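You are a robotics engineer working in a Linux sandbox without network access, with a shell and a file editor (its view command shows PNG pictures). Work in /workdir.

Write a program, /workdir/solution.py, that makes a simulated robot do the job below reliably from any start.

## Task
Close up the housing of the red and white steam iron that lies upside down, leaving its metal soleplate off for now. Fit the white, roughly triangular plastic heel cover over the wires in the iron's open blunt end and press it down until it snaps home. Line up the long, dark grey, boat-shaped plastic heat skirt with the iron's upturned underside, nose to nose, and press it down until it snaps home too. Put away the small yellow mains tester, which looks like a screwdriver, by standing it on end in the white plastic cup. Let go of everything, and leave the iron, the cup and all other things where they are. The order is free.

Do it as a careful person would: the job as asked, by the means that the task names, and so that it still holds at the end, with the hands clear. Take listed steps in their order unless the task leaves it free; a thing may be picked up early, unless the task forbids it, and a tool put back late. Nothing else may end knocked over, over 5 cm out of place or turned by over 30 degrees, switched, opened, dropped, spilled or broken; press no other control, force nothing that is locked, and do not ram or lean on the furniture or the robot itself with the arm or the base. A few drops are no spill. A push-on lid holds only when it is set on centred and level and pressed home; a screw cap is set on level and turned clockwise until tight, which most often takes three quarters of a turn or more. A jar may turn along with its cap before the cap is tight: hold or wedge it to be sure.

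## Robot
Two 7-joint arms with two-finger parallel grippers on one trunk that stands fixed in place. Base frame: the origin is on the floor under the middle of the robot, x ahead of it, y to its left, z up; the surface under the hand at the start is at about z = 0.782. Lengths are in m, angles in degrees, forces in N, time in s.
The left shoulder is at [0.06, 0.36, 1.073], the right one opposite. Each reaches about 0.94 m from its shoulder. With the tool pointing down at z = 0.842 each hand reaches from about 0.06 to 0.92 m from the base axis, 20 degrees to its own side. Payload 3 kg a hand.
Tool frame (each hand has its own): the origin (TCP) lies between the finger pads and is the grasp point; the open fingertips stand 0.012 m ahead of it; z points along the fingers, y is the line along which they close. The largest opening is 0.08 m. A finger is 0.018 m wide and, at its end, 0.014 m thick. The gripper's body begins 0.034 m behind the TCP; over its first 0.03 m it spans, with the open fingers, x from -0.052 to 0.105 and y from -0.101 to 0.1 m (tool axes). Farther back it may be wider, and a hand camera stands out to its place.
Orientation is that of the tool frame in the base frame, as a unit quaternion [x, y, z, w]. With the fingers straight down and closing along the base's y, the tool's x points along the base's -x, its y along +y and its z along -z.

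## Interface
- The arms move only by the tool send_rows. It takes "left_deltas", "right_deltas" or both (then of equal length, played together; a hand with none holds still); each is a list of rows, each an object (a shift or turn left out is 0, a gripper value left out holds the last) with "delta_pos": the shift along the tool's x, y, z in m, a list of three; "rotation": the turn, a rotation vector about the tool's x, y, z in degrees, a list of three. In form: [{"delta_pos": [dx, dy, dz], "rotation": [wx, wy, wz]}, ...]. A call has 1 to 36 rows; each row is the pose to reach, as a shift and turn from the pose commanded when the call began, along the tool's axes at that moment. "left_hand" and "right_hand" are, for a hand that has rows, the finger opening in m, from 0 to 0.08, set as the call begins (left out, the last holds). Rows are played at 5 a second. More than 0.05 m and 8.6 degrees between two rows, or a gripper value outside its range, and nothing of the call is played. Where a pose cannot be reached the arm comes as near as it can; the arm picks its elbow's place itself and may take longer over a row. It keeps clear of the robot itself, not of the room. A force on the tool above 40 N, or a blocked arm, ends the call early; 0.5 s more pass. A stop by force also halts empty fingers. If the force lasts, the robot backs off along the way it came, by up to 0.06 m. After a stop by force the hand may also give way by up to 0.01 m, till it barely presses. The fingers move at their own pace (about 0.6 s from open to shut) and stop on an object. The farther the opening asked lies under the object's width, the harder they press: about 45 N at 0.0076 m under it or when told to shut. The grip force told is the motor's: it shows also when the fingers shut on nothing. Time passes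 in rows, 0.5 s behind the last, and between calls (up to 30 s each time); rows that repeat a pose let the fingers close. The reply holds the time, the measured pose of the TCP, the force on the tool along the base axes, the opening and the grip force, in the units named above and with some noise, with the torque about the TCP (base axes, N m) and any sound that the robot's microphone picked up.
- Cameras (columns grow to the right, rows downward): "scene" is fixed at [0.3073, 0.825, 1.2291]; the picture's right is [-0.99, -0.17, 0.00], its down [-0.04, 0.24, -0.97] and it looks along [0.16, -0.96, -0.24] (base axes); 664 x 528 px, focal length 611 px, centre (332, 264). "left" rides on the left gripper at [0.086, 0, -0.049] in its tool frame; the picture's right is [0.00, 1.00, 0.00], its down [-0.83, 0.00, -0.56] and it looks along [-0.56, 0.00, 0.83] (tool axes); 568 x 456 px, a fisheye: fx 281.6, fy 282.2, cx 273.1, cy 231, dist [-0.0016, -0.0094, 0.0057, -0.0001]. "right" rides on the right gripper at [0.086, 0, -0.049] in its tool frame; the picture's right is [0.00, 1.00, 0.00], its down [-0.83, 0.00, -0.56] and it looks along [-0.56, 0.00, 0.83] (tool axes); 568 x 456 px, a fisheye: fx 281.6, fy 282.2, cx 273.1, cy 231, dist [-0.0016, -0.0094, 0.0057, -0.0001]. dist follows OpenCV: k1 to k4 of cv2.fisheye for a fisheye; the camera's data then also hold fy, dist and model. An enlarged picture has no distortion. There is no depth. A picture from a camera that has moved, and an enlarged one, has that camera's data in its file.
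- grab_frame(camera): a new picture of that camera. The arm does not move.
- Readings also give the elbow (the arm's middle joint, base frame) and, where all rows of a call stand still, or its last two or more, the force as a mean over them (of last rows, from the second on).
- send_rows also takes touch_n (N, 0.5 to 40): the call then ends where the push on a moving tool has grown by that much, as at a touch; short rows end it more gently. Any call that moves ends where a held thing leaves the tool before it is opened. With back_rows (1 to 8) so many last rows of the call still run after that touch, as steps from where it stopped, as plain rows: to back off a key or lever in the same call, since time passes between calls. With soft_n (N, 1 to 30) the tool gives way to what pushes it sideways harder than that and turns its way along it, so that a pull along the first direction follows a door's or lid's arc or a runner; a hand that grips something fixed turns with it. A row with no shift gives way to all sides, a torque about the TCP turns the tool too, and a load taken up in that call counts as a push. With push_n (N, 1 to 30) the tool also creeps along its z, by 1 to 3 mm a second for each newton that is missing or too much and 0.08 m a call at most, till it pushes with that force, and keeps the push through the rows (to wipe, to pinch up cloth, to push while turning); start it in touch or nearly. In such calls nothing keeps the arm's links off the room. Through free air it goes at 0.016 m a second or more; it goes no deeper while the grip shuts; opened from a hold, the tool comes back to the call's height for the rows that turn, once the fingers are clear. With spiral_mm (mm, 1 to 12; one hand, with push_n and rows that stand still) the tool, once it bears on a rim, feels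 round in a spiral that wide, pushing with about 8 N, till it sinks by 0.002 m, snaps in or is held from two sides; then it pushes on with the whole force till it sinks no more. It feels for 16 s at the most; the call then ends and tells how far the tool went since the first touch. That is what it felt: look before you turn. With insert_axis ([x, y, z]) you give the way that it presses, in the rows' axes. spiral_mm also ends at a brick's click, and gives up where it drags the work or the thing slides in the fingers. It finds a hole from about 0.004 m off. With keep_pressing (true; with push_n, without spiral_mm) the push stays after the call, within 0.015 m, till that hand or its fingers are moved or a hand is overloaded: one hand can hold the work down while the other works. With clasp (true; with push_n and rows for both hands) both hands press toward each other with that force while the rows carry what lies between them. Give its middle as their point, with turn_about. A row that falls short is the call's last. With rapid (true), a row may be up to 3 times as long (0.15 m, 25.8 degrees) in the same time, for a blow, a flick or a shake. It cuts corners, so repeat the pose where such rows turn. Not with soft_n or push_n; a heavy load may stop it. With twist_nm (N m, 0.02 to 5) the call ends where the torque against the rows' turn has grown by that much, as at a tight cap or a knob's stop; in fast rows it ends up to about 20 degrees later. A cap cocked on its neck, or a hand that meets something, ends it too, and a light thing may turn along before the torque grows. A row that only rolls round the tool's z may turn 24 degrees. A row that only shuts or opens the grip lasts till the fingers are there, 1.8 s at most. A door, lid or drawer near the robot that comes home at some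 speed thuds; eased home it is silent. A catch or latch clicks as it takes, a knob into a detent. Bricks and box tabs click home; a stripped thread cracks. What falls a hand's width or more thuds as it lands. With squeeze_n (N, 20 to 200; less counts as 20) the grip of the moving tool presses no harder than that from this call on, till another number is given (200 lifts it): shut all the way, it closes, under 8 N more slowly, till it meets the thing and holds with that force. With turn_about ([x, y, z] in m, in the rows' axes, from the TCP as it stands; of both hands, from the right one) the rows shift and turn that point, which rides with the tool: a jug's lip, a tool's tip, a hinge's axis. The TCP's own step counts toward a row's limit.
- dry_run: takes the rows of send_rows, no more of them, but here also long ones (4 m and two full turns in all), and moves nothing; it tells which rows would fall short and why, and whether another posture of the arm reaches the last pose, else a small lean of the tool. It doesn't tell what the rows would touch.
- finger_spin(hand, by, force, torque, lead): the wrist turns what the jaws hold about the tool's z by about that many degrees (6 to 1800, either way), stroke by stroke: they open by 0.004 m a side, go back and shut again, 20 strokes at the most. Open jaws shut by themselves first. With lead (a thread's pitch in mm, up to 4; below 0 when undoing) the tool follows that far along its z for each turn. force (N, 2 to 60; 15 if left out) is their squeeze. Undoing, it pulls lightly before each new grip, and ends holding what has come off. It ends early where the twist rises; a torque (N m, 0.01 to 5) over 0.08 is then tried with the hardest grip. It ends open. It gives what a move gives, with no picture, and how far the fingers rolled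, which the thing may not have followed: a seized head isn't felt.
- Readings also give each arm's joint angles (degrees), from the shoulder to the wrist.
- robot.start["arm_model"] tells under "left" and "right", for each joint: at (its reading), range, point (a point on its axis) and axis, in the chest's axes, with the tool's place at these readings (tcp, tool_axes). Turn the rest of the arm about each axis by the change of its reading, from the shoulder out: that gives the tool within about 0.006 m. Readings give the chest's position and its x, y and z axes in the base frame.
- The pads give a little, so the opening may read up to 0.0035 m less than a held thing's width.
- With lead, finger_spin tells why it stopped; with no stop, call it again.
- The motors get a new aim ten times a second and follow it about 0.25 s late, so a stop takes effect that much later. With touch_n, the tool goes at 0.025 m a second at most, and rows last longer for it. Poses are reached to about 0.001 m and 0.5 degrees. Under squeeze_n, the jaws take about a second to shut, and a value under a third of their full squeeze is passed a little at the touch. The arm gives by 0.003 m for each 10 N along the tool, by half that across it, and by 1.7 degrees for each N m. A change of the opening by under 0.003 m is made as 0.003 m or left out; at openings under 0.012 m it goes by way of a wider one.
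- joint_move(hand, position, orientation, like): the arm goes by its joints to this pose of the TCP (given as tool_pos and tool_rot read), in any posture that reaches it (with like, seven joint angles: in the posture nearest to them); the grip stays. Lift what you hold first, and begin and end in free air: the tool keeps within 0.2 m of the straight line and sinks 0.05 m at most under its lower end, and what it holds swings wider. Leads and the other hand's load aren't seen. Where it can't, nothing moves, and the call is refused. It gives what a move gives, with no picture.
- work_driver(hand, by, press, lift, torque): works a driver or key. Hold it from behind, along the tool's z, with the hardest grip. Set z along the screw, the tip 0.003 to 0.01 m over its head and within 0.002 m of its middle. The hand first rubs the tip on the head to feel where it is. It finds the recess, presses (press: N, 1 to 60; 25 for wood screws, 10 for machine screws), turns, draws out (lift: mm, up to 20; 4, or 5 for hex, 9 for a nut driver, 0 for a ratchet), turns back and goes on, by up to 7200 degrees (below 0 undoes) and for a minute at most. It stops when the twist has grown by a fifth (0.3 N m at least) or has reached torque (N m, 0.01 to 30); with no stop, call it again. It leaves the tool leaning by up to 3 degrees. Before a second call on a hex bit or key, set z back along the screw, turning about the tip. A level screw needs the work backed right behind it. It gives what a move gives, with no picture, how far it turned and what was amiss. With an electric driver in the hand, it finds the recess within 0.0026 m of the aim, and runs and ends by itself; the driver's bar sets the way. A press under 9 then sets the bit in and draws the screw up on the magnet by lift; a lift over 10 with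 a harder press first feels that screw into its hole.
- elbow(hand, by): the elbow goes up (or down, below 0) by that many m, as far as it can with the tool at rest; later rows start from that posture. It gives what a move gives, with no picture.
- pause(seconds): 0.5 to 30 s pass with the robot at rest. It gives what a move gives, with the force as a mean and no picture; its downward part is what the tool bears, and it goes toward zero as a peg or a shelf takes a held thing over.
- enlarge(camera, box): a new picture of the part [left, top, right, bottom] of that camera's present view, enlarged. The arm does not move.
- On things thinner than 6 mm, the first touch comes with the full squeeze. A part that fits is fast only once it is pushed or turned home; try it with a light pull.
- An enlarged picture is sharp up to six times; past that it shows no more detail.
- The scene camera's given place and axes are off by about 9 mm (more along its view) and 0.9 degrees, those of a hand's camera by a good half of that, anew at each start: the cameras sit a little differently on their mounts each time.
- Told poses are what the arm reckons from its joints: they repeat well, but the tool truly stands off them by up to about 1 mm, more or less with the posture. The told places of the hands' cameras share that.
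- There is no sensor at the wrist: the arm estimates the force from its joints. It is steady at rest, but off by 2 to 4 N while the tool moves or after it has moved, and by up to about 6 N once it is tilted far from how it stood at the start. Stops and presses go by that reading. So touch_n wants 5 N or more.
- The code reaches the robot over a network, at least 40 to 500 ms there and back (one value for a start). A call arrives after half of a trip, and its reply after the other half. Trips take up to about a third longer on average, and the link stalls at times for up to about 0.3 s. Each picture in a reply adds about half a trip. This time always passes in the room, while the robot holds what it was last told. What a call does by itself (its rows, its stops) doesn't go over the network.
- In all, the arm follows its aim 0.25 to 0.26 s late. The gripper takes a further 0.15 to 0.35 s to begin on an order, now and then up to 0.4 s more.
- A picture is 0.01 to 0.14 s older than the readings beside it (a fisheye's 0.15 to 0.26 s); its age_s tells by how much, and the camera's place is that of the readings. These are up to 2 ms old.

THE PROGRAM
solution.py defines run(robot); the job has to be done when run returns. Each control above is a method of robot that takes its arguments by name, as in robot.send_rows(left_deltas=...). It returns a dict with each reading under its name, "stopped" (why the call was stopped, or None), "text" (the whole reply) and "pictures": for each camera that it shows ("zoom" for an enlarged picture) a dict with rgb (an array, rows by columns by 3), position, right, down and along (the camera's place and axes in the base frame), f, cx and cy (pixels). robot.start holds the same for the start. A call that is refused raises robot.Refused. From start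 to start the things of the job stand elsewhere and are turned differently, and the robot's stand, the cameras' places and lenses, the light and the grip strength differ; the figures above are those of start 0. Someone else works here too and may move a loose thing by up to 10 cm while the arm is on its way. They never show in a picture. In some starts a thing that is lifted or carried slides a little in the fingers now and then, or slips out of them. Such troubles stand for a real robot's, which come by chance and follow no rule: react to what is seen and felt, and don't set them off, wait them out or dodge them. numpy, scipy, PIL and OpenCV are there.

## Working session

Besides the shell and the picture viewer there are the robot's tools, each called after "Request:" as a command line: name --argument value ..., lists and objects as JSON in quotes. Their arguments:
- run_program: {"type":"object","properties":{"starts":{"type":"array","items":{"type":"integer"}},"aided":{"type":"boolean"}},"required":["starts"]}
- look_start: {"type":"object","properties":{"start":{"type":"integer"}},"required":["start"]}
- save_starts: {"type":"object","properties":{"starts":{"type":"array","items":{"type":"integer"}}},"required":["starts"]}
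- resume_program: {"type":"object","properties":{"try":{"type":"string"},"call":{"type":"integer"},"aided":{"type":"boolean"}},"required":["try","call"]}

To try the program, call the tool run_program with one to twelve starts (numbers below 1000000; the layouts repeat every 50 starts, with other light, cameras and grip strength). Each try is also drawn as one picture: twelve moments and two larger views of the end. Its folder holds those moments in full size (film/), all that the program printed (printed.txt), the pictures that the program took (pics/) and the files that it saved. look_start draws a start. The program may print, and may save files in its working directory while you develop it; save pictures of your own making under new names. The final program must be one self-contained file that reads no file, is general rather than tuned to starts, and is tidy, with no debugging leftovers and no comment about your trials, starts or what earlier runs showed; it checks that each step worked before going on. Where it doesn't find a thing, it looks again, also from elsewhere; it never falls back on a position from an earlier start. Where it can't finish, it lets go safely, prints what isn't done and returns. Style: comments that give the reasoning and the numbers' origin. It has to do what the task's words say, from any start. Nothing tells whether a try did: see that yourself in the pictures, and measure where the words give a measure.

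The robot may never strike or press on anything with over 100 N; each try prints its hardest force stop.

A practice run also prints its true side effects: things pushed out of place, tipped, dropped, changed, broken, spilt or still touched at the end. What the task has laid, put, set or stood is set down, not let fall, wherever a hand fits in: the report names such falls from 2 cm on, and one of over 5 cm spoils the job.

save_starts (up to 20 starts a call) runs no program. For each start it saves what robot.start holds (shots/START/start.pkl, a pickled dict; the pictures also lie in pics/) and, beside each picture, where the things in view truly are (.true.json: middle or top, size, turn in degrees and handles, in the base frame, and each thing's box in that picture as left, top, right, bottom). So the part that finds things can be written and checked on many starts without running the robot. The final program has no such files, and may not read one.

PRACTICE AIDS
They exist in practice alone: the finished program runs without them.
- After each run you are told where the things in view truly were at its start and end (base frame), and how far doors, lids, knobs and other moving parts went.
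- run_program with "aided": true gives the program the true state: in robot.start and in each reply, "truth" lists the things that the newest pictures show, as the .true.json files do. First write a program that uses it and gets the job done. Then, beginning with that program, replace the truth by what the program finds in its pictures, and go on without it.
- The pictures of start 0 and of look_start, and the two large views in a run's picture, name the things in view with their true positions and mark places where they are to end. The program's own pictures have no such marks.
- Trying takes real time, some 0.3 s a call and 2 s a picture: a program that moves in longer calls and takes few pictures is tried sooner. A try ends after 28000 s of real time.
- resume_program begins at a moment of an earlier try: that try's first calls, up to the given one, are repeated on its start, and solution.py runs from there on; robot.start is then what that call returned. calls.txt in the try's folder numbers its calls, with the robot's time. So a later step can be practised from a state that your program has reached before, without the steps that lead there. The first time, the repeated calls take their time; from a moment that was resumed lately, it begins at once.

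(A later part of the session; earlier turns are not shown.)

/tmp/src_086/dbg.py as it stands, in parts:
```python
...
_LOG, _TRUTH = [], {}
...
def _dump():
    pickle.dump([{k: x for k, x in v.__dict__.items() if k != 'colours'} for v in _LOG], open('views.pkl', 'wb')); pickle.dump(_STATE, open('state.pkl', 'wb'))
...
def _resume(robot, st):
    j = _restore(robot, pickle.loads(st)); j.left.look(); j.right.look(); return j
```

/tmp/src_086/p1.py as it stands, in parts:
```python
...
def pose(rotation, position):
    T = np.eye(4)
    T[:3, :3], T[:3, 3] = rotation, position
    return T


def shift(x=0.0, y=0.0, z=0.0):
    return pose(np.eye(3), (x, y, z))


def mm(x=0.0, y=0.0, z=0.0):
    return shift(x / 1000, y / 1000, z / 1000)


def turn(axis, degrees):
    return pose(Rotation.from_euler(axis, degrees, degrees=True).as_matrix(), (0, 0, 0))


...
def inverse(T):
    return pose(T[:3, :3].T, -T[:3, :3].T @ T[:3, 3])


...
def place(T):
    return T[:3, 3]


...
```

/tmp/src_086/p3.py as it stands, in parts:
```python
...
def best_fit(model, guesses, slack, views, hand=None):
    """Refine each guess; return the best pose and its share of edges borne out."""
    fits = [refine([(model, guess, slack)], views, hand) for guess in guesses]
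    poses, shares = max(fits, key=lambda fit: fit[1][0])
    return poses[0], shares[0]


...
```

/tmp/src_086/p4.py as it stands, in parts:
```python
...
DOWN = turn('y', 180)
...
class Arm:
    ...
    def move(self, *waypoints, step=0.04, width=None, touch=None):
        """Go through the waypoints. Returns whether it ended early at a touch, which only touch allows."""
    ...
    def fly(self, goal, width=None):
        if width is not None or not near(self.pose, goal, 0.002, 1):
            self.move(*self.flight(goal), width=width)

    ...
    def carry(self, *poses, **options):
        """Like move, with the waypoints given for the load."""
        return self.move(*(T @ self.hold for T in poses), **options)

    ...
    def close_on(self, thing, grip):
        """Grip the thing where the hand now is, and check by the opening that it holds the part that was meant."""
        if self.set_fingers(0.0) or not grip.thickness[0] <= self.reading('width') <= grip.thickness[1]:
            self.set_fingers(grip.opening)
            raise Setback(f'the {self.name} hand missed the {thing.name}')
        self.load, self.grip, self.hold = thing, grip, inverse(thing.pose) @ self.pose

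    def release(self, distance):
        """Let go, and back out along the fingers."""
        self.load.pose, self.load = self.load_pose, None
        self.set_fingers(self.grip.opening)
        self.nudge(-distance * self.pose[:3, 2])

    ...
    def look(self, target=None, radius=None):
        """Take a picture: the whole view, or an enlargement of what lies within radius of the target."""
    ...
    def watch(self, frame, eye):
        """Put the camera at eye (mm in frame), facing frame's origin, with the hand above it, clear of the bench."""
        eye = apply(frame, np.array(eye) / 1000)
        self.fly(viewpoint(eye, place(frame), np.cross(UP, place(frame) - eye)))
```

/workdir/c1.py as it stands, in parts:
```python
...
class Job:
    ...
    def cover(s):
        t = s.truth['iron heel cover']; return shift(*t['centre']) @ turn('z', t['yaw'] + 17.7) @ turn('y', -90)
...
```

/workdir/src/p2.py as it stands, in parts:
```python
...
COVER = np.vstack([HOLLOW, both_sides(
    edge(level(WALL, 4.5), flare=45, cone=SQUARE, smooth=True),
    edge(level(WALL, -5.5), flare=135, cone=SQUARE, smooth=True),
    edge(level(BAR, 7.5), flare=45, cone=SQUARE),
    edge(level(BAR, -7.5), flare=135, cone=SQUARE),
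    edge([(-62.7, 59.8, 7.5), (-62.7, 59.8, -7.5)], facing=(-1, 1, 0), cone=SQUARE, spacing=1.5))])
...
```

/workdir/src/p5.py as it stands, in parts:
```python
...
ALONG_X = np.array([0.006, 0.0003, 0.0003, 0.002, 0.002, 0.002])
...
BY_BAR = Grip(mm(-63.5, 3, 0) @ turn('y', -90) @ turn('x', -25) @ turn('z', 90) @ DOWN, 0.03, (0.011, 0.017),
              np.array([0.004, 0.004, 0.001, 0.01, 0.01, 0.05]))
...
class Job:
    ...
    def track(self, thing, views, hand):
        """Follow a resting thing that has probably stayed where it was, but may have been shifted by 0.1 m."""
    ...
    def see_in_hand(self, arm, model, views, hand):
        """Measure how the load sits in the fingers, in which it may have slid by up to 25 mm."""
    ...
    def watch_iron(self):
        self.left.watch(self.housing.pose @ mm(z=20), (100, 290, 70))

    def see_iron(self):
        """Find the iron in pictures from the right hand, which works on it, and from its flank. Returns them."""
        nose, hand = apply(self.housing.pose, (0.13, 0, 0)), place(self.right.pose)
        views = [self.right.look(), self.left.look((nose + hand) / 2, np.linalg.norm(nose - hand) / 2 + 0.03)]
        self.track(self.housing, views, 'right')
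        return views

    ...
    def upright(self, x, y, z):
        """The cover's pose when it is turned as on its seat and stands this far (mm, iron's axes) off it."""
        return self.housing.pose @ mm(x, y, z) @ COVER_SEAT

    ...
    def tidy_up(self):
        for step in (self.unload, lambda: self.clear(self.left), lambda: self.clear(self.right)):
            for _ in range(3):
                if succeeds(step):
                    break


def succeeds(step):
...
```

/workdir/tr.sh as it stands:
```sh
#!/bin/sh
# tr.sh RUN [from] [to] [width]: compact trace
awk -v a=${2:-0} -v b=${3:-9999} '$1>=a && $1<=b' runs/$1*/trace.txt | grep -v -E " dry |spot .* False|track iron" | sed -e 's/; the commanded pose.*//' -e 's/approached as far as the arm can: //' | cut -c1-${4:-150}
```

```bash
cd /workdir && cat src/p2.py; cat runs/088_start143/trace.txt | sed -n 30,50p | cut -c1-260
```

```text
# --------------------------------------------------------------------------------------------------- wire models

# A model is an array with one row for each short piece of edge:
#   POINT, TANGENT  where the piece is and which way it runs
#   FACING, CONE    it shows from within the cone (a cosine) round that direction
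#   STEP            how the colour on its left differs from that on its right, or ANY where the background decides
#   RADIUS          for the outline of a round body: how far left of the POINT, which is on the axis, the edge shows
POINT, TANGENT, FACING, STEP, CONE, RADIUS = slice(0, 3), slice(3, 6), slice(6, 9), slice(9, 12), 12, 13
BRIGHTER, REDDER, YELLOWER = np.eye(3)
ANY = np.zeros(3)
# A square edge shows as long as one of its two faces does: 135 degrees, less 10 for grazing views.
SQUARE = 125


def edge(corners, step=ANY, facing=UP, flare=0, cone=70, smooth=False, spacing=3.0, radius=0.0):
    """An edge through corners given in mm. Flare tips its facing to the right by so many degrees."""
    corners = np.array(corners, float)
    along = np.r_[0, np.cumsum(np.linalg.norm(np.diff(corners, axis=0), axis=1))]
    line = make_interp_spline(along, corners / 1000, k=3 if smooth else 1)
    count = max(2, round(along[-1] / spacing))
    at = (np.arange(count) + 0.5) * along[-1] / count
    tangent = unit(line(at, 1))
    facing = Rotation.from_rotvec(tangent * flare, degrees=True).apply(unit(facing))
    looks = np.tile(np.r_[step, np.cos(np.radians(cone))], (count, 1))
    radius = np.interp(at, along, np.broadcast_to(radius, along.shape)) / 1000
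    return np.column_stack([line(at), tangent, facing, looks, radius])


def level(corners, z):
    return [(x, y, z) for x, y in corners]


def circle(x, y, z, radius, spacing=2.0, **options):
    """A level circle, run anticlockwise so that its inside is on the left."""
    angles = np.linspace(0, 2 * np.pi, 13)
    corners = level(zip(x + radius * np.cos(angles), y + radius * np.sin(angles)), z)
    return edge(corners, smooth=True, spacing=spacing, **options)


def placed(T, model):
    model = model.copy()
    model[:, POINT] = apply(T, model[:, POINT])
    for part in (TANGENT, FACING):
        model[:, part] = model[:, part] @ T[:3, :3].T
    return model


def both_sides(*edges):
    """The edges and their mirror images in y. Those run backwards, so that their left stays the same side."""
    model = np.vstack(edges)
    return np.vstack([model, model * np.r_[1, -1, 1, -1, 1, -1, 1, -1, 1, 1, 1, 1, 1, 1]])


# All dimensions below were triangulated from close pictures of the parts, to about half a millimetre.

# Housing, as it lies: origin at half height on its centre plane, x toward the nose, z up.
FLANK = dict(facing=(0, 1, -0.6), cone=65, smooth=True)
TANK_WINDOW = (-0.7, -0.2, -0.7)
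HOUSING = both_sides(
    # the red oval round the handle, the blue-grey tank window, the red stripe up the nose
    edge([(-34.8, 26.4, -46.5), (-72.6, 26.7, -45.4), (-104.3, 26.6, -40), (-120.1, 27.3, -32.9), (-127.1, 29.4, -23.8),
          (-126.6, 32.8, -11.7), (-115.2, 39.7, 2.5), (-87.2, 45.4, 13.6), (-29.1, 49.9, 19.8), (28.8, 41.7, 18.1),
          (58.4, 30.9, 12.1), (74.3, 21.3, 2.4), (77.8, 13.1, -11.9), (69.8, 11.9, -25.6)], REDDER, **FLANK),
    edge([(78.1, 29.8, 31.9), (61.8, 35, 28.7), (25.1, 44.7, 25.3), (-19.7, 50.8, 25), (-51.6, 52.8, 27.8),
          (-67.6, 53, 31.7)], TANK_WINDOW, **FLANK),
    edge([(-68.1, 53.1, 33.8), (-52.3, 55.6, 39.3), (-15.5, 56.8, 44), (32, 50, 44.7), (63.7, 40.4, 42.4),
          (79.8, 32.4, 39.1)], TANK_WINDOW, **FLANK),
    edge([(85.1, 7.3, -20.7), (108.6, 7.8, 7.4), (128.3, 7.7, 36.2)], REDDER, (0.4, 1, -0.6), cone=65),
    # what still shows from above with the skirt on: the side wall's top at the heel, and the lug for the cover
    edge([(-103, -52.8, 52), (-124, -50.7, 52)], BRIGHTER, (0, 0.2, 1), cone=45, spacing=1.5),
    edge(level([(-143, -53.4), (-137, -53.4), (-137, -46.2), (-143, -46.2), (-143, -53.4)], 55.6), BRIGHTER,
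         cone=45, spacing=1.5))

# Heat skirt: origin under its middle, x toward the nose.
SKIRT = np.vstack([
    # the rim's top, which is cut down along the middle of the left side
    edge([(-102.7, -59.4, 14), (-69.1, -62.5, 15.2), (-35.2, -62.8, 15.1), (-1.4, -59.8, 15.2), (37.3, -51.3, 15.1),
          (75.9, -38, 12.6), (100.2, -25.9, 11.6), (120.2, -12.9, 12.7)], cone=65, smooth=True),
    edge([(120.2, 15.1, 11), (102.3, 25.4, 13.7), (84.9, 35.3, 12.4)], cone=65),
    edge([(67.8, 42.2, 3.2), (39.8, 52.3, 3.4), (9.9, 59.6, 3.6), (-20.2, 63.4, 3.6)], cone=65, smooth=True),
    edge([(-32.3, 63.5, 11.4), (-54.5, 63.7, 11.9), (-78.5, 62.9, 10.6), (-102.7, 60.5, 10.5)], cone=65, smooth=True),
    # where the floor meets the rim, and the rear edge
    edge([(-103.6, -53.7, 4.2), (-70.3, -56.3, 4.7), (-34.9, -56.5, 4.5), (0.5, -53, 4.7), (40.6, -44.2, 2.7),
          (80, -26.9, 5.4), (100.3, -17.5, 2.7), (117.6, -7.7, 1.1)], BRIGHTER, (0, 0.4, 1), cone=60, smooth=True),
    edge([(117, 7.3, 3.1), (97.7, 18.7, 4.1), (79.1, 29, 2.6)], BRIGHTER, (0, -0.6, 1), cone=55),
    edge([(-40, 60.4, 3.4), (-70.2, 59.8, 3), (-103.4, 56.9, 2.5)], BRIGHTER, (0, -0.6, 1), cone=55),
    edge([(-123.2, -32.9, 2.8), (-123.2, -47.9, 2.9)], cone=60),
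    edge([(-122.9, 47.9, 3.1), (-124.7, 26, 3.2)], cone=60),
    # the lower edge, for views from the side
    edge([(-115.2, 56.6, 1.9), (-70.2, 62.7, 1.8), (-19.8, 63, 1.9), (30.7, 54.7, 1.9), (81, 36.1, 2),
          (116.8, 15, 1.7)], BRIGHTER, (0, 1, -0.6), cone=60, smooth=True),
    # brass contacts, screw posts, holes
    both_sides(circle(-90.2, 20, 6.9, 4, spacing=1.5, step=YELLOWER),
               circle(-102.1, 34, 15.7, 1.1, spacing=1.2, step=-BRIGHTER, cone=45)),
    circle(-113.1, -38.9, 3, 5, cone=45), circle(-54.1, 4.6, 2.7, 8.8, cone=50), circle(33.1, 2, 2.3, 10.3, cone=60),
    circle(-71.6, -5.6, 3.4, 8.2, step=-BRIGHTER, cone=40),
    edge(level([(-38.9, 19.5), (-28.8, 6.3), (-17, 12), (-27.2, 27.9), (-38.9, 19.5)], 3), cone=55)])

# Heel cover: origin in its middle, x toward the tip, z out of its hollow side. A wall 10 mm high runs round it,
# and a bar of 9 x 15 x 120 mm closes its wide end.
WALL = [(63, 0), (60.8, 7.6), (51, 18.6), (31, 30.9), (1, 45.4), (-29, 53.7), (-54, 55.8)]
BAR = [(-54, 60), (-62.7, 60), (-62.7, 0)]
HOLLOW = np.vstack([
    both_sides(edge(level([(60.6, 0), (58.9, 6.6), (49.6, 16.9), (29.9, 28.7), (0, 42.9), (-29.4, 50.8), (-54, 52.9)],
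                          4.4), -BRIGHTER, flare=-35, cone=45, smooth=True),
               edge([(-54, 0, 7.5), (-54, 60, 7.5)], flare=45)),
    circle(18.7, 0, 4.3, 4, step=BRIGHTER, cone=60),
    circle(18.7, 0, 4.3, 1.4, spacing=1.0, step=-BRIGHTER, cone=60)])
COVER = np.vstack([HOLLOW, both_sides(
    edge(level(WALL, 4.5), flare=45, cone=SQUARE, smooth=True),
    edge(level(WALL, -5.5), flare=135, cone=SQUARE, smooth=True),
    edge(level(BAR, 7.5), flare=45, cone=SQUARE),
    edge(level(BAR, -7.5), flare=135, cone=SQUARE),
    edge([(-62.7, 59.8, 7.5), (-62.7, 59.8, -7.5)], facing=(-1, 1, 0), cone=SQUARE, spacing=1.5))])

# Its outline as one polygon.
HALF_FACE = np.array(level(WALL, 5) + level([(-54, 60), (-62.7, 60), (-62.7, 40), (-62.7, 20), (-62.7, 0)], 7.5)) / 1000
FACE = np.vstack([HALF_FACE, HALF_FACE[-2:0:-1] * (1, -1, 1)])

# Mains tester: origin in its middle, x toward the blade. Only its yellow part is modelled: the outline and both ends.
TESTER = np.vstack([
    both_sides(edge([(x, 0, 0) for x in (-64, -14, -2, 8, 14, 16.5, 41.4)], YELLOWER, cone=180,
                    radius=(-6.6, -6.4, -4.6, -5.7, -5.7, -3, -3))),
    placed(mm(-64) @ turn('y', -90), circle(0, 0, 0, 6.2, spacing=1.5, step=-YELLOWER, flare=90, cone=60)),
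    placed(mm(41.4) @ turn('y', 90), circle(0, 0, 0, 3, spacing=1.5, step=-YELLOWER, flare=90, cone=60))])

# Cup: origin under its middle. The rim's outer and inner edge, and the foot.
CUP = np.vstack([circle(0, 0, 98, 36.6, spacing=4), circle(0, 0, 98, 35, spacing=4, step=-BRIGHTER),
                 circle(0, 0, 0, 29, spacing=4, flare=90, cone=75)])

 97 223.8 way_to left [2] -1.0
 99 228.6 track heel cover [539.8 148.6 791.  -37.8   1. ] [0.97, 0.91]
101 230.9 track heel cover [539.4 148.7 789.9 -37.7   1. ] [0.88, 0.84]
103 237.7 close_on left heel cover 0.004 [2]
107 249.2 see_in_hand left heel cover [ 2.  -0.7 -1.5  0.   0.3 -0.7] [0.9, 0.65]
109 255.9 close_on right heel cover 0.0143 [1]
115 270.2 see_in_hand right heel cover [-0.8  0.  -0.4  0.   0.1 -0. ] [0.72]
117 275.6 track iron [896.2 -14.7 866.4  65.4   1. ] [0.85]
120 279.1 track iron [896.  -14.4 867.2  65.8   1. ] [0.74]
120 279.1 hold [10.   0.  -0.5 -0.   0.1 -0. ] [0.74]
121 282.3 ! ['stopped in row 6 (right hand): the held thing left the tool; the commanded pose is now the measured one']
121 282.3 SETBACK the heel cover slipped out of the right hand
133 308.3 spot_fallen True [ 876.8 -184.2  826.9  176.6   -0.9] [-0.15 -0.32 -0.94] True [0.42, 0.43, 0.24, 0.43] 
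135 319.4 dry left hand would fall short: row 13, 14, 15, 16, 17, 18, 19, 20, 21, 22 (row 13: the arm is stretched; short by 0.005 m and 1.0 degrees; no clear posture reaches the last pose from here)
136 319.4 dry left hand would fall short: row 13, 14, 15, 16, 17, 18, 19, 20, 21, 22 (row 13: the arm is stretched; short by 0.005 m and 1.0 degrees; no clear posture reaches the last pose from here)
137 319.4 dry right hand would fall short: row 5, 6, 7, 8 (row 5: the arm is stretched; short by 0.004 m and 0.0 degrees; no clear posture reaches the last pose from here)
137 319.4 SETBACK no hand can get at the heel cover
145 334.8 spot_fallen True [ 879.3 -189.5  838.3 -179.7   -1. ] [-0.07 -0.26 -0.96] True [0.42, 0.42, 0.32, 0.42] 
147 345.2 dry left hand would fall short: row 13, 14, 15, 16, 17, 18, 19, 20, 21, 22 (row 13: the arm is stretched; short by 0.03 m and 6.0 degrees; no clear posture reaches the last pose from here)
148 345.2 dry left hand would fall short: row 13, 14, 15, 16, 17, 18, 19, 20, 21, 22 (row 13: the arm is stretched; short by 0.03 m and 6.0 degrees; no clear posture reaches the last pose from here)
149 345.2 dry right hand would fall short: row 5, 6, 7, 8 (row 5: the arm is stretched; short by 0.021 m and 1.0 degrees; no clear posture reaches the last pose from here)
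```

```bash
cd /workdir && cat st.py mk.sh; ./tr.sh 088_start146 90 135 150; sed -n 100,112p runs/088_start146/calls.txt; sed -n '/^10[0-9] /p;/^11[0-2] /p' runs/088_start146/joints.txt | cut -c1-200
```

```text
import sys,pickle,glob
S=pickle.load(open(glob.glob('runs/%s*/state.pkl'%sys.argv[1])[0],'rb')); n=int(sys.argv[2]); st=S[n+1 if len(sys.argv)<4 else int(sys.argv[3])]
for d in st['things'].values(): d.pop('slack',None)
open('src/st.py','w').write('_ST = %r\n'%pickle.dumps(st))
#!/bin/sh
# mk.sh -> development build; mk.sh final -> the program alone
cd /workdir; cat src/p1.py src/p2.py src/p3.py src/p4.py src/p5.py > solution.py
[ "$1" = final ] || cat src/dbg.py $1 >> solution.py
python -m py_compile solution.py && wc -l solution.py
(cd /tmp && python -c "import runpy; runpy.run_path('/workdir/solution.py')")
 95 196.5 spot heel cover True [540.1  99.9 791.1 -37.9   1. ] [0.64, 0.71]
 97 202.5 way_to left [2] -1.0
 99 207.6 track heel cover [539.5 100.1 790.3 -37.9   1. ] [0.98, 0.94]
101 209.3 track heel cover [540.2 100.3 789.5 -37.9   1. ] [0.92, 0.87]
103 215.4 close_on left heel cover 0.0043 [2]
107 226.2 see_in_hand left heel cover [ 1.9 -0.5 -1.3  0.6 -0.6 -1.2] [0.93, 0.68]
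109 231.7 close_on right heel cover 0.0146 [1]
115 245.0 see_in_hand right heel cover [-0.3  0.  -0.3 -0.1 -0.4  0.1] [0.74]
120 252.3 hold [ 0.8  0.1 -0.4 -0.1 -0.4  0.1] [0.69]
130 265.0 ! ['heard: snap']
131 266.2 press_home True [-3.6, 1.4, -0.5]
100 209.3 s send_rows
101 209.4 s grab_frame
102 213.4 s send_rows
103 215.4 s send_rows
104 221.4 s send_rows
105 226.2 s send_rows
106 226.2 s grab_frame
107 226.3 s grab_frame
108 229.8 s send_rows
109 231.7 s send_rows
110 233.7 s send_rows
111 235.7 s send_rows
112 237.6 s send_rows
100 left [ -2  28  34 125 -26  35  32] [528.9  61.7 838.6] [2.3, -0.6, -0.3] 0.022 ['fit_cover', 'pick', 'approach', 'move', 'send']
102 left [  1  33  29 123 -30  32  35] [530.   62.1 798.8] [1.2, -2.2, -0.8] 0.022 ['succeeds', 'fit_cover', 'pick', 'move', 'send']
103 left [  1  33  29 123 -31  31  35] [530.   62.2 798.4] [0.5, -0.1, 1.7] 0.0043 ['fit_cover', 'pick', 'g', 'close_on', 'set_fingers']
104 left [-29  47  50 112  49  51  84] [594.8  47.5 900.5] [0.1, -2.2, -4.5] 0.004 ['convey', '_ca', 'carry', 'move', 'send']
105 right [   7    0   29  127    9   31 -135] [ 544.9   -9.  1061.9] [-0.8, 0.6, -2.3] 0.0304 ['fit_cover', 'hand_over', 'fly', 'move', 'send']
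108 right [   8   15   29  125   -8   20 -122] [565.5  15.3 975.7] [-0.8, 0.1, -1.0] 0.0304 ['succeeds', 'fit_cover', 'hand_over', 'move', 'send']
109 right [   8   15   29  125   -8   20 -122] [565.5  15.3 975.8] [-0.8, 0.1, -0.8] 0.0146 ['fit_cover', 'hand_over', 'g', 'close_on', 'set_fingers']
110 left [-29  47  50 112  49  52  85] [594.8  47.4 900.4] [1.2, -0.9, -2.3] 0.022 ['succeeds', 'fit_cover', 'hand_over', 'release', 'set_fingers']
111 left [-38  42  48 109  44  65  87] [624.2 156.1 941.6] [2.2, -2.3, -1.1] 0.022 ['fit_cover', 'hand_over', 'release', 'nudge', 'send']
112 right [ 13   3  17 132 -38  37 -95] [ 551.5 -108.4  987.3] [-0.8, 2.3, -2.2] 0.0146 ['offer_cover', '_ca', 'carry', 'move', 'send']
```

```bash
cd /workdir && cat src/p3.py | sed -n 1,330p
```

```text
# -------------------------------------------------------------------------------------------------------- cameras

# The hand camera in the tool frame (z along its view, y down its picture), from the robot's description.
MOUNT = axes((-0.5621, 0, 0.8271), (-0.8271, 0, -0.5621), (0.086, 0, -0.049))
# Heights of the table and of the board on which the iron lies, and how far that board reaches out from the iron.
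TABLE, BOARD, BOARD_RADIUS = 0.782, 0.806, 0.26
# An edge counts half where the logarithm of the colour changes by this much a pixel, a few times the grain.
FAINT = 0.03


class View:
    """One picture of a hand camera, with the pose and the lens of that camera."""

    def __init__(self, picture, tool, hand):
        self.rgb, self.tool, self.hand = picture['rgb'], tool, hand
        self.T = self.told = axes(picture['along'], picture['down'], place(tool @ MOUNT))
        self.focal = np.array([picture['f'], picture.get('fy', picture['f'])])
        self.centre = np.array([picture['cx'], picture['cy']])
        self.dist = picture['dist'] if picture.get('model') == 'fisheye' else None

    def correct(self, error):
        """Allow for the mount's shift and turn (tool axes) and for the offset of the whole arm (base axes)."""
        turned = self.tool @ spin(error[3:6]) @ inverse(self.tool) @ self.told
        self.T = pose(turned[:3, :3], place(self.told) + self.tool[:3, :3] @ error[:3] + error[6:])
        return self

    @property
    def eye(self):
        return place(self.T)

    def colours(self):
        """Brightness, redness and yellowness as logarithms, whose steps do not depend on light or colour cast."""
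        r, g, b = np.log(cv2.GaussianBlur(self.rgb.astype(np.float32), (0, 0), 0.7) + 12).transpose(2, 0, 1)
        return np.dstack([(r + g + b) / 3, r - g, (r + g) / 2 - b])

    def bend(self, theta):
        return np.polyval(np.r_[self.dist[::-1], 1.0], theta * theta)

    def project(self, points):
        p = (points - self.eye) @ self.T[:3, :3]
        if self.dist is None:
            scale = 1 / np.maximum(p[..., 2], 1e-4)
        else:
            off_axis = np.hypot(p[..., 0], p[..., 1]) + 1e-12
            theta = np.arctan2(off_axis, p[..., 2])
            scale = theta * self.bend(theta) / off_axis
        return self.centre + self.focal * p[..., :2] * scale[..., None]

    def rays(self, pixels):
        """Directions, in the base frame, of pixels of a whole (fisheye) picture."""
        flat = (pixels - self.centre) / self.focal
        bent = theta = np.linalg.norm(flat, axis=-1, keepdims=True) + 1e-12
        for _ in range(4):
            theta = bent / self.bend(theta)
        return np.concatenate([flat / bent * np.sin(theta), np.cos(theta)], -1) @ self.T[:3, :3].T

    def inside(self, pixels, margin=6):
        return ((pixels > margin) & (pixels < np.array(self.rgb.shape[1::-1]) - 1 - margin)).all(-1)


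def viewpoint(eye, target, right):
    """The tool pose that puts the camera at eye, looking at target, with about this direction as its right."""
    along = unit(np.subtract(target, eye))
    return axes(along, np.cross(along, right), eye) @ inverse(MOUNT)


def grid(xs, ys, z):
    x, y = np.meshgrid(xs, ys)
    return np.stack([x, y, np.full_like(x, z)], -1)


def sample(image, pixels, interpolation=cv2.INTER_LINEAR):
    return cv2.remap(image, pixels.astype(np.float32), None, interpolation, borderMode=cv2.BORDER_REPLICATE)


def yellow(view):
    """The tester's yellowness is 0.7 and more; the board and the brass parts stay under 0.5."""
    return view.colours[..., 2] > 0.55


def pale(view):
    """White plastic is at least a third as bright as the brightest things, and less coloured than the board."""
    bright, *hue = view.colours.transpose(2, 0, 1)
    return (bright > np.percentile(bright, 97) - 1) & (np.hypot(*hue) < 0.2)


def shows_as(colour, view, points):
    """Which of the points have this colour in the view."""
    pixels = view.project(points)
    return (sample(np.float32(colour(view)), pixels[None])[0] > 0.5) & view.inside(pixels)


def keypoints(view, cell=0.0008):
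    """SIFT points, taken in a plan view of the bench so that they look alike from all sides."""
    plane = grid(np.arange(0.35, 1.0, cell), np.arange(-0.35, 0.3, cell), BOARD)
    pixels = view.project(plane)
    plan = sample(cv2.cvtColor(view.rgb, cv2.COLOR_RGB2GRAY), pixels, cv2.INTER_CUBIC)
    mask = cv2.erode(view.inside(pixels).astype(np.uint8), np.ones((15, 15)))
    sift = cv2.SIFT_create(2500, contrastThreshold=0.02)
    found, codes = sift.detectAndCompute(cv2.createCLAHE(2.0).apply(plan), mask)
    offsets = np.array([(*k.pt, 0) for k in found]).reshape(-1, 3) * cell
    return view.project(plane[0, 0] + offsets), codes


def ray_gaps(a, b, pixels_a, pixels_b):
    """By how much the rays of matched pixels miss each other, and at what height they pass."""
    ray_a, ray_b = a.rays(pixels_a), b.rays(pixels_b)
    normal, base = np.cross(ray_a, ray_b), b.eye - a.eye
    sine = np.linalg.norm(normal, axis=1) + 1e-9
    reach = np.sum(np.cross(base, ray_b) * normal, 1) / sine ** 2
    return normal @ base / sine, a.eye[2] + reach * ray_a[:, 2]


def calibrate(views):
    """Find both mounts' errors, and the left arm's offset from the right, that make the views' rays meet.

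    The mounts are told only to about 5 mm and half a degree, while the parts must be set to within 2 mm.
    Returns the errors by hand, as View.correct takes them, and the median gap that is left between rays.
    """
    keys = [(view, *keypoints(view)) for view in views]
    keys = [key for key in keys if len(key[1]) > 20]
    pairs = []
    for i, (a, points_a, codes_a) in enumerate(keys):
        for b, points_b, codes_b in keys[:i]:
            clear = [m for m, second in cv2.BFMatcher().knnMatch(codes_a, codes_b, k=2)
                     if m.distance < 0.75 * second.distance]
            in_a, in_b = points_a[[m.queryIdx for m in clear]], points_b[[m.trainIdx for m in clear]]
            gap, height = ray_gaps(a, b, in_a, in_b)
            plausible = (np.abs(gap) < 0.03) & (np.abs(height - BOARD) < 0.11)
            if plausible.sum() > 5:
                pairs.append((a, b, in_a[plausible], in_b[plausible]))

    def by_hand(x):
        return {'left': x[:9], 'right': np.r_[x[9:], 0, 0, 0]}

    def misfit(x):
        for view in views:
            view.correct(by_hand(x)[view.hand])
        return np.concatenate([ray_gaps(*pair)[0] * 1000 for pair in pairs] + [x / 0.02])

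    x = np.zeros(15)
    for tolerance in (3, 1, 0.4):  # mm: false matches lose their weight step by step
        x = least_squares(misfit, x, loss='cauchy', f_scale=tolerance, x_scale=0.01).x
    return by_hand(x), np.median(np.abs(misfit(x))) / 1000 if pairs else np.inf


# ------------------------------------------------------------------------------------- finding models in pictures

def outline(model, eye):
    """For each piece of a placed model: where it shows from this eye, which way is left of it, and if it shows."""
    sight = unit(model[:, POINT] - eye)
    left = np.cross(model[:, TANGENT], sight)
    sine = np.linalg.norm(left, axis=1) + 1e-9
    left /= sine[:, None]
    # Cones wider than a half space belong to outlines, and are measured square to the edge.
    limit = model[:, CONE] * np.where(model[:, CONE] < 0, sine, 1)
    shows = (-np.sum(model[:, FACING] * sight, 1) >= limit) & (sine > 0.4)
    return model[:, POINT] + left * model[:, RADIUS, None], left, shows


def edge_field(view, step, blur):
    """The picture's edges as complex numbers of size 0 to 1 that point uphill (for ANY: at twice the angle)."""
    image = (view.colours @ np.float32(step))[..., None] if any(step) else view.colours
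    down, right = np.gradient(image, axis=(0, 1))
    slope, power = right + 1j * down, np.sum(right ** 2 + down ** 2, 2) + FAINT ** 2
    field = slope[..., 0] / np.sqrt(power) if any(step) else np.sum(slope ** 2, 2) / power
    return cv2.GaussianBlur(np.dstack([field.real, field.imag]), (0, 0), blur)


def search(model, start, plane, views, span, turns, cell):
    """Slide the model from start by up to span in plane's x and y, at all these turns about plane's z.

    Returns the three poses at which the most edges of the pictures run along the model's.
    """
    model = placed(inverse(plane) @ start, model)
    steps, border = int(span / cell), int(np.linalg.norm(model[:, :2], axis=1).max() / cell) + 6
    ticks, size = cell * np.arange(-steps - border, steps + border + 1), 2 * steps + 1

    @functools.cache
    def fields(step):
        return [edge_field(v, step, 0.6 * cell * v.focal[0] / np.linalg.norm(v.eye - place(start))) for v in views]

    # Pieces in the same layer of cells that look alike and show in the same views share one map of support.
    eyes, layers = apply(inverse(plane), [view.eye for view in views]), {}
    for t, degrees in enumerate(turns):
        turned = placed(turn('z', degrees), model)
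        shown = np.transpose([outline(turned, eye)[2] for eye in eyes])
        cells = np.round(outline(turned, eyes.mean(0))[0] / cell).astype(int) + (border, border, 0)
        for piece, (i, j, height), shows in zip(turned, cells, shown):
            if shows.any():
                kind = tuple(np.round(piece[TANGENT] * 4)), tuple(np.flatnonzero(shows))
                layers.setdefault((height, tuple(piece[STEP])), {}).setdefault(kind, []).append((t, i, j))

    score = np.zeros((len(turns), size, size), np.float32)
    for (height, step), kinds in layers.items():
        points, seen = apply(plane, grid(ticks, ticks, height * cell)), {}
        for k in {k for _, showing in kinds for k in showing}:
            # The edges that view k shows in this layer, and how its pixels move along the plane's three axes.
            pixels = views[k].project(points)
            seen[k] = (sample(fields(step)[k], pixels).view(np.complex64)[..., 0] * views[k].inside(pixels),
                       np.complex64([(views[k].project(points + 1e-4 * axis) - pixels) @ (1, 1j)
                                     for axis in plane[:3, :3].T]))
        for (tangent, showing), cells in kinds.items():
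            support = 0
            for found, moves in map(seen.get, showing):
                undo = 1j * np.tensordot(np.float32(tangent), moves, 1).conj()  # turns the piece's left to angle 0
                support = support + (found * (undo / (np.abs(undo) + 1e-9)) ** (1 if any(step) else 2)).real
            for t, i, j in cells:
                score[t] += support[j:j + size, i:i + size]
    peaks = np.argwhere(score == maximum_filter(score, 7))
    peaks = peaks[np.argsort(-score[tuple(peaks.T)])[:3]]
    return [plane @ shift((i - steps) * cell, (j - steps) * cell) @ turn('z', turns[t]) @ inverse(plane) @ start
            for t, j, i in peaks]


def probe(view, model, reach):
    """Look for the picture's edge within about reach to the left and right of each piece of a placed model.

    Returns, for the pieces that show: their points, their left, the edge's offset, its strength (0 to 1), and the
    offset's uncertainty (0.3 mm for the model and half a pixel for the picture; a whole one where a body curves away).
    """
    points, left, shows = outline(model, view.eye)
    shows &= view.inside(view.project(points))
    if not shows.any():
        return None
    model, points, left = model[shows], points[shows], left[shows]
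    pixel = np.linalg.norm(points - view.eye, axis=1, keepdims=True) / view.focal[0]
    width = np.maximum(reach / pixel, 1.2)
    count = int(4 * width.max()) + 3
    offsets = np.arange(-count, count + 1) / 2
    lines = points[:, None] + (left * pixel)[:, None] * offsets[:, None]
    along = (model[:, TANGENT] * pixel)[:, None]
    profile = np.mean([sample(view.colours, view.project(lines + k * along)) for k in (-1.5, 0, 1.5)], 0)
    slope = (profile[:, 3:-1] - profile[:, 1:-3]) / 2 + (profile[:, 4:] - profile[:, :-4]) / 4
    slope = np.where(model[:, STEP].any(1)[:, None], np.einsum('ijk,ik->ij', slope, model[:, STEP]),
                     np.linalg.norm(slope, axis=2))
    before, peak, after, offsets = slope[:, :-2], slope[:, 1:-1], slope[:, 2:], offsets[3:-3]
    is_edge = (peak >= before) & (peak > after) & (peak > 0)
    strength = np.where(is_edge, (1 + peak) * peak ** 2 / (peak ** 2 + FAINT ** 2), 0)
    best = np.argmax(strength * np.exp(-0.5 * (offsets / width) ** 2), 1)
    before, peak, after, strength = (a[np.arange(len(best)), best] for a in (before, peak, after, strength))
    vertex = np.clip((before - after) / np.minimum(before - 2 * peak + after, -1e-9), -1, 1) / 4
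    noise = np.hypot(0.0003, pixel[:, 0] * np.where(model[:, RADIUS], 1, 0.5))
    return points, left, (offsets[best] + vertex) * pixel[:, 0], np.minimum(strength, 1), noise


def refine(bodies, views, hand=None):
    """Fit bodies, each a model, a rough pose and its slack, to the same views.

    The slack says how far the pose may be off: three shifts and three turns (radians) in the body's own axes.
    Arms stand off their readings by about a millimetre, so each view may shift as a whole, except those of the hand
    that is going to act. Returns the poses and, for each, the share of its edges that the pictures bear out.
    """
    poses, first = [body[1] for body in bodies], 6 * len(bodies)
    slack = np.concatenate([body[2] for body in bodies] + [[0.0002 if v.hand == hand else 0.0015] * 3 for v in views])
    total = np.zeros(len(slack))
    for reach in (0.003, 0.002, 0.0012, 0.0007, 0.0005):
        hits = []
        for k, (model, _, _) in enumerate(bodies):
            for i, view in enumerate(views):
                own = slice(first + 3 * i, first + 3 * i + 3)
                T = shift(*total[own]) @ poses[k]
                if hit := probe(view, placed(T, model), reach):
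                    points, left, *measured = hit
                    local = left @ T[:3, :3]
                    effect = np.zeros((len(points), len(slack)))
                    effect[:, 6 * k:6 * k + 6] = np.c_[local, np.cross(apply(inverse(T), points), local)]
                    effect[:, own] = left
                    hits.append((np.full(len(points), k), effect, *measured))
        if not hits:
            return poses, np.zeros(len(bodies))
        owner, effect, offset, strength, noise = map(np.concatenate, zip(*hits))
        change = np.zeros(len(slack))
        for _ in range(5):
            # Pieces that disagree with the rest lose their weight. Neighbours err alike, so four count as one.
            outlying = 1 + ((offset - effect @ change) / np.maximum(noise, reach / 2)) ** 2
            weighted = effect.T * strength / (2 * noise * outlying) ** 2
            change = np.linalg.solve(weighted @ effect + np.diag(slack ** -2), weighted @ offset - total / slack ** 2)
        total += change
        poses = [T @ shift(*step[:3]) @ spin(step[3:]) for T, step in zip(poses, change[:first].reshape(-1, 6))]
    borne_out = strength * np.exp(-0.5 * ((offset - effect @ change) / noise) ** 2)
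    return poses, np.array([borne_out[owner == k].sum() / max(20, np.sum(owner == k)) for k in range(len(bodies))])


def best_fit(model, guesses, slack, views, hand=None):
    """Refine each guess; return the best pose and its share of edges borne out."""
    fits = [refine([(model, guess, slack)], views, hand) for guess in guesses]
    poses, shares = max(fits, key=lambda fit: fit[1][0])
    return poses[0], shares[0]


def newly_pale(before, after):
    """Mark what has turned white or pale grey between two whole pictures from nearly the same pose."""
    pixels = np.dstack(np.meshgrid(*map(np.arange, after.rgb.shape[1::-1])))
    change = after.colours - sample(before.colours, before.project(after.eye + 0.4 * after.rays(pixels)))
    change -= np.median(change, axis=(0, 1))  # the exposure
    change = cv2.blur(np.maximum(change[..., 0], 2 * np.hypot(change[..., 1], change[..., 2])), (3, 3))
    marked = np.float32((change > 0.07) & pale(after))  # about three times the grain
    return cv2.GaussianBlur(cv2.morphologyEx(marked, cv2.MORPH_OPEN, np.ones((3, 3))), (0, 0), 1.5)


def fill_masks(corners, masks, views, climbers=200, steps=25):
    """Poses, best first, in which a plate covers the most of what the masks mark and the least of the rest.

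    The plate's corners are those of its upper face, anticlockwise. Each pose is climbed to by ever smaller random
    steps, from a place that most of the views mark.
    """
    def covered(view, running_sum):
        # Where the plate's side shows, the outline is that of its far face, and elsewhere that of the near one.
        eyes = np.einsum('nij,ni->nj', turns, view.eye - places)[:, None]
        side = -np.sign(np.sum(outward * (eyes - corners), 2) * eyes[..., 2])
        points = corners * np.dstack([np.ones_like(side)] * 2 + [side])
        pixels = view.project(points @ turns.transpose(0, 2, 1) + places[:, None])
        # The sum over a polygon is that of the running sums along its outline (Green's theorem).
        following = np.roll(pixels, -1, 1)
        middles, rises = (pixels + following) / 2, (following - pixels)[..., 1]
        return -np.sum(sample(running_sum, middles) * rises, 1) * np.sign(eyes[:, 0, 2])

    outward = np.cross(np.roll(corners, -1, 0) - np.roll(corners, 1, 0), UP)
    running_sums = [np.cumsum(mask - 0.4, 1) for mask in masks]  # under a half, since parts may be hidden
    rng, bench = np.random.default_rng(0), [(0.3, -0.55, TABLE), (1.05, 0.35, TABLE + 0.15)]
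    places = rng.uniform(*bench, (20000, 3))
    around = places[:, None] + rng.normal(0, 0.01, (8, 3))
    marked = sum(sample(mask, view.project(around)).sum(1) for mask, view in zip(masks, views))
    turns, places = Rotation.random(climbers, rng).as_matrix(), places[np.argsort(-marked)[:climbers]]
    for spread in np.geomspace(1, 0.02, 40):
        step = rng.normal(0, spread, (steps * climbers, 6))
        step[:climbers] = 0
        turns = Rotation.from_rotvec(step[:, :3]).as_matrix() @ np.tile(turns, (steps, 1, 1))
```

```bash
cd /workdir && python st.py 088_start146 108 108 && cat > src/x9.py <<'E'
_near = near
def run(robot):
  global near
  try:
    j = _resume(robot, _ST); left, right = j.left, j.right
    j.housing.home = j.housing.pose
    j.before_cover = [None]
    right.move(j.cover.pose @ mm(-DEPTH) @ BY_BAR.pose, step=0.005)
    right.close_on(j.cover, BY_BAR); left.release(0.12)
    left_, right = j.left, j.right
    station = j.upright(-40, 290, 55)
    right.carry(station)
    left.watch(shift(*place(station)) @ pose(j.housing.pose[:3, :3], (0, 0, 0)), (270, 0, 50))
    j.see_in_hand(right, COVER, [right.look(), left.look(place(station), 0.09)], 'right')
    j.watch_iron()
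    j.track(j.housing, [left.look(place(j.housing.pose), 0.17)], 'left')
    right.carry(j.upright(-25, 0, 50), j.upright(-23, 0, 38))
    guesses = [right.load_pose @ mm(slid) for slid in (0, 3, 6, 9, 12)]
    right.hold = inverse(best_fit(COVER, guesses, ALONG_X, j.see_iron()[:1], 'right')[0]) @ right.pose
    right.carry(j.upright(-9, 0, 28), j.upright(-8, 0, 8), step=0.01)
    right.carry(j.upright(1, 0, 7), j.upright(1, 0, 2), step=0.002)
    succeeds(j.fit_cover); print(j.cover.done)
  except Setback as e: print(e)
  finally: _dump()
DEPTH = 10.5
E
./mk.sh "src/st.py src/x9.py"
```

```text
1505 solution.py
```

Request:
resume_program --try "088_start146" --call 108

```text
start 146: the program ran to its end; ended at 266 s after 21 calls; force stops 0; side effects: none; picture: runs/089_start146/film.png
truly, at the start (base frame, m): steam iron housing middle [0.901, -0.066, 0.867], turned 66.0 degrees; yellow mains tester middle [0.486, -0.13, 0.788], turned -90.0 degrees; plastic cup middle [0.321, -0.088, 0.83], turned 5.0 degrees; iron heel cover middle [0.541, 0.099, 0.789], turned -56.0 degrees; large fibre router front antenna middle [0.814, 0.371, 0.838], turned to 4.4 degrees (shut 4.0, open 95.0); bit case lid middle [0.779, 0.1, 0.819], turned to -0.0 degrees (shut 0.0, open 165.0); red steam seal middle [0.733, 0.062, 0.809], turned -90.0 degrees; screwdriver bit case middle [0.776, 0.108, 0.81], turned -63.0 degrees; large fibre router middle [0.885, 0.296, 0.831], turned -40.0 degrees
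truly, at the end (base frame, m): steam iron housing middle [0.902, -0.065, 0.867], turned 65.0 degrees; yellow mains tester middle [0.334, -0.076, 0.848], turned 60.0 degrees; plastic cup middle [0.321, -0.088, 0.83], turned 5.0 degrees; skirt's neutral contact middle [0.849, -0.118, 0.933], slid to -0.0 (shut 0.0, open 0.002); iron soleplate middle [0.713, -0.135, 0.815], turned 147.0 degrees; steel terminal screw middle [0.767, -0.193, 0.823], turned to 0.0 degrees (shut 0.0, open 1080.0); skirt's live contact middle [0.885, -0.135, 0.933], slid to -0.0 (shut 0.0, open 0.002); brass terminal screw middle [0.789, -0.16, 0.823], turned to 360.0 degrees (shut 0.0, open 1080.0); small screw middle [0.744, 0.046, 0.809], turned 120.0 degrees; iron heat skirt middle [0.904, -0.045, 0.941], turned 66.0 degrees; red steam seal middle [0.733, 0.062, 0.809], turned -90.0 degrees; large fibre router front antenna middle [0.814, 0.371, 0.838], turned to 4.4 degrees (shut 4.0, open 95.0); iron heel cover middle [0.816, -0.244, 0.833], turned 153.0 degrees; iron thermostat dial middle [0.886, -0.085, 0.868], turned to 0.0 degrees (shut 0.0, open 240.0); black cord clamp middle [0.8, 0.033, 0.808], turned -49.0 degrees; bit case lid middle [0.779, 0.1, 0.819], turned to -0.0 degrees (shut 0.0, open 165.0)
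truly, parts that move: large fibre router front antenna turns from 4 (shut) to 95 (open) degrees: 4.4 at the start, 4.4 to 4.4 on the way, 4.4 at the end; bit case lid turns from 0 (shut) to 165 (open) degrees: -0 at the start, -0 to -0 on the way, -0 at the end; fan motor shaft turns from 0 (shut) to 360 (open) degrees: -0 at the start, -0 to -0 on the way, -0 at the end; pliers handle turns from 0 (shut) to 32 (open) degrees: 0 at the start, 0 to 0 on the way, 0 at the end; large fibre router back antenna turns from 18 (shut) to 95 (open) degrees: 17.7 at the start, 17.7 to 17.7 on the way, 17.7 at the end; round modem antenna turns from 85 (shut) to 95 (open) degrees: 85.1 at the start, 85.1 to 85.1 on the way, 85.1 at the end; old switch rocker turns from -9 (shut) to 9 (open) degrees: -9 at the start, -9 to -9 on the way, -9 at the end; brass terminal screw turns from 0 (shut) to 1080 (open) degrees: 360 at the start, 360 to 360 on the way, 360 at the end
Setback: the heel cover is no longer where it was.
False
```

```bash
cd /workdir && cat runs/089_start146/trace.txt | cut -c1-220; cat runs/089_start146/printed.txt; cat runs/089_start146/joints.txt | cut -c1-160
```

```text
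  4 233.5 close_on right heel cover 0.0139 [1]
 10 246.6 see_in_hand right heel cover [10.1 -0.2 -0.7 -0.6 -0.4  0.1] [0.78]
 12 251.0 track iron [894.6 -63.3 865.   64.8   1. ] [0.86]
 15 253.9 track iron [895.6 -63.8 866.7  65.3   1. ] [0.72]
 15 253.9 hold [ 9.8 -0.2 -0.6 -0.7 -0.4  0.1] [0.84]
 19 262.5 way_to right [1] -0.91
 21 265.9 spot heel cover False [ 554.  -110.   923.    91.9    0. ] [0.1, 0.15]
 21 265.9 SETBACK the heel cover is no longer where it was
Setback: the heel cover is no longer where it was.
False
3 right [   6   13   29  125   -6   21 -123] [566.4  11.5 985.2] [-0.7, 0.2, -1.2] 0.0304 ['_run_code', '<module>', 'run', 'move', 'send']
4 right [   6   13   29  125   -6   21 -123] [566.4  11.5 985.2] [-0.8, 0.3, -1.3] 0.0139 ['<module>', 'run', 'g', 'close_on', 'set_fingers']
5 left [-29  47  50 112  49  52  85] [595.1  47.4 900.3] [1.7, -0.8, -2.4] 0.022 ['_run_code', '<module>', 'run', 'release', 'set_fingers']
6 left [-38  41  48 109  44  65  87] [624.  156.9 941.9] [0.0, -2.1, -3.4] 0.022 ['<module>', 'run', 'release', 'nudge', 'send']
7 right [ 11   2  19 132 -36  37 -97] [ 551.4 -108.1  996.6] [-2.2, 0.5, -1.0] 0.0139 ['run', '_ca', 'carry', 'move', 'send']
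8 left [-40  57  74 101 -10  58 -86] [629.5  48.9 999.6] [1.0, -1.1, -2.2] 0.022 ['run', 'watch', 'fly', 'move', 'send']
11 left [-18  37  42 109 -11   4 -24] [747.1  83.6 977.8] [-0.5, -1.8, 0.1] 0.022 ['watch_iron', 'watch', 'fly', 'move', 'send']
13 right [   3   38   13   84  -35   44 -120] [ 819.6 -215.   979.2] [-1.2, 0.9, -3.4] 0.0139 ['run', '_ca', 'carry', 'move', 'send']
16 right [   5   42   12   81  -36   43 -119] [ 828.4 -202.1  949.9] [-1.7, 2.9, -2.3] 0.0139 ['run', '_ca', 'carry', 'move', 'send']
17 right [   5   43   12   80  -36   43 -119] [ 832.  -194.   944.3] [-1.5, 0.9, -2.1] 0.0139 ['run', '_ca', 'carry', 'move', 'send']
18 left [-69 -22  54 120  18  74 -86] [ 550.7  420.2 1150.8] [0.7, -2.3, -0.9] 0.022 ['way_to', 'park', 'fly', 'move', 'send']
20 right [   8   -9   23  125  -22   51 -112] [ 551.5 -109.4 1126.3] [0.1, 0.2, -0.5] 0.0298 ['fit_cover', 'pick', 'approach', 'move', 'send']
```

```bash
cd /workdir && cp -r src /tmp/src_088 && cat > src/x10.py <<'E'
def run(robot):
  try:
    j = _resume(robot, _ST); left, right = j.left, j.right
    j.housing.home = j.housing.pose
    right.load = None
    j.tidy_up()
    target = np.array([0.877, -0.184, 0.827])
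    for bearing in (120, 60, 0, -60):
        right.fly(shift(0.72, -0.14, 1.12) @ turn('z', bearing) @ shift(x=-0.14) @ DOWN, width=0.08)
        right.look(); right.look(target, 0.1)
    print(_TRUTH['iron heel cover'])
  finally: _dump()
E
python st.py 088_start143 121 121 && ./mk.sh "src/st.py src/x10.py"; cat of2.py
```

```text
1492 solution.py
for _f in ('p1','p2','p3'): exec(open('src/%s.py'%_f).read())
import os,glob,time,pickle
_s=open('off.py').read().split('\n',2)[2]
_s=_s.replace("c,r,s=calibrate(S,matches(S))","c,r=calibrate(S)").replace("np.median(abs(r)).round(3),len(r)","r")
exec(_s[:_s.index('def draw')]); exec(_s[_s.index('def err'):])
def draw(v,model,T,gain=1.3,size=500,crop=True):
    h=probe(v,placed(T,model),0.0007); im=np.clip(255*(v.rgb/255.)**(1/gain),0,255).astype(np.uint8)
    if h is None: return cv2.resize(im,(size,size))
    uv=v.project(h[0]); lo=np.maximum(uv.min(0)-25,0).astype(int); hi=np.minimum(uv.max(0)+25,im.shape[1::-1]).astype(int)
    if not crop: lo=np.zeros(2,int); hi=np.array(im.shape[1::-1])
    k=size/max(hi-lo); im=cv2.resize(im[lo[1]:hi[1],lo[0]:hi[0]],None,fx=k,fy=k,interpolation=cv2.INTER_CUBIC)
    ok=h[3]*np.exp(-0.5*(h[2]/h[4])**2)
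    for p,o in zip((uv-lo+0.5)*k-0.5,ok): cv2.circle(im,tuple((p*4).round().astype(int).tolist()),5,(0,255,0) if o>0.4 else (255,0,255),-1,cv2.LINE_AA,2)
    return im
RESTING = np.array([0.02, 0.02, 0.001, 0.002, 0.002, 0.2])
def views(run):
    out=[]
    for d in pickle.load(open(glob.glob('runs/%s*/views.pkl'%run)[0],'rb')):
        v=View.__new__(View); v.__dict__.update(d); out.append(v)
    return out
```

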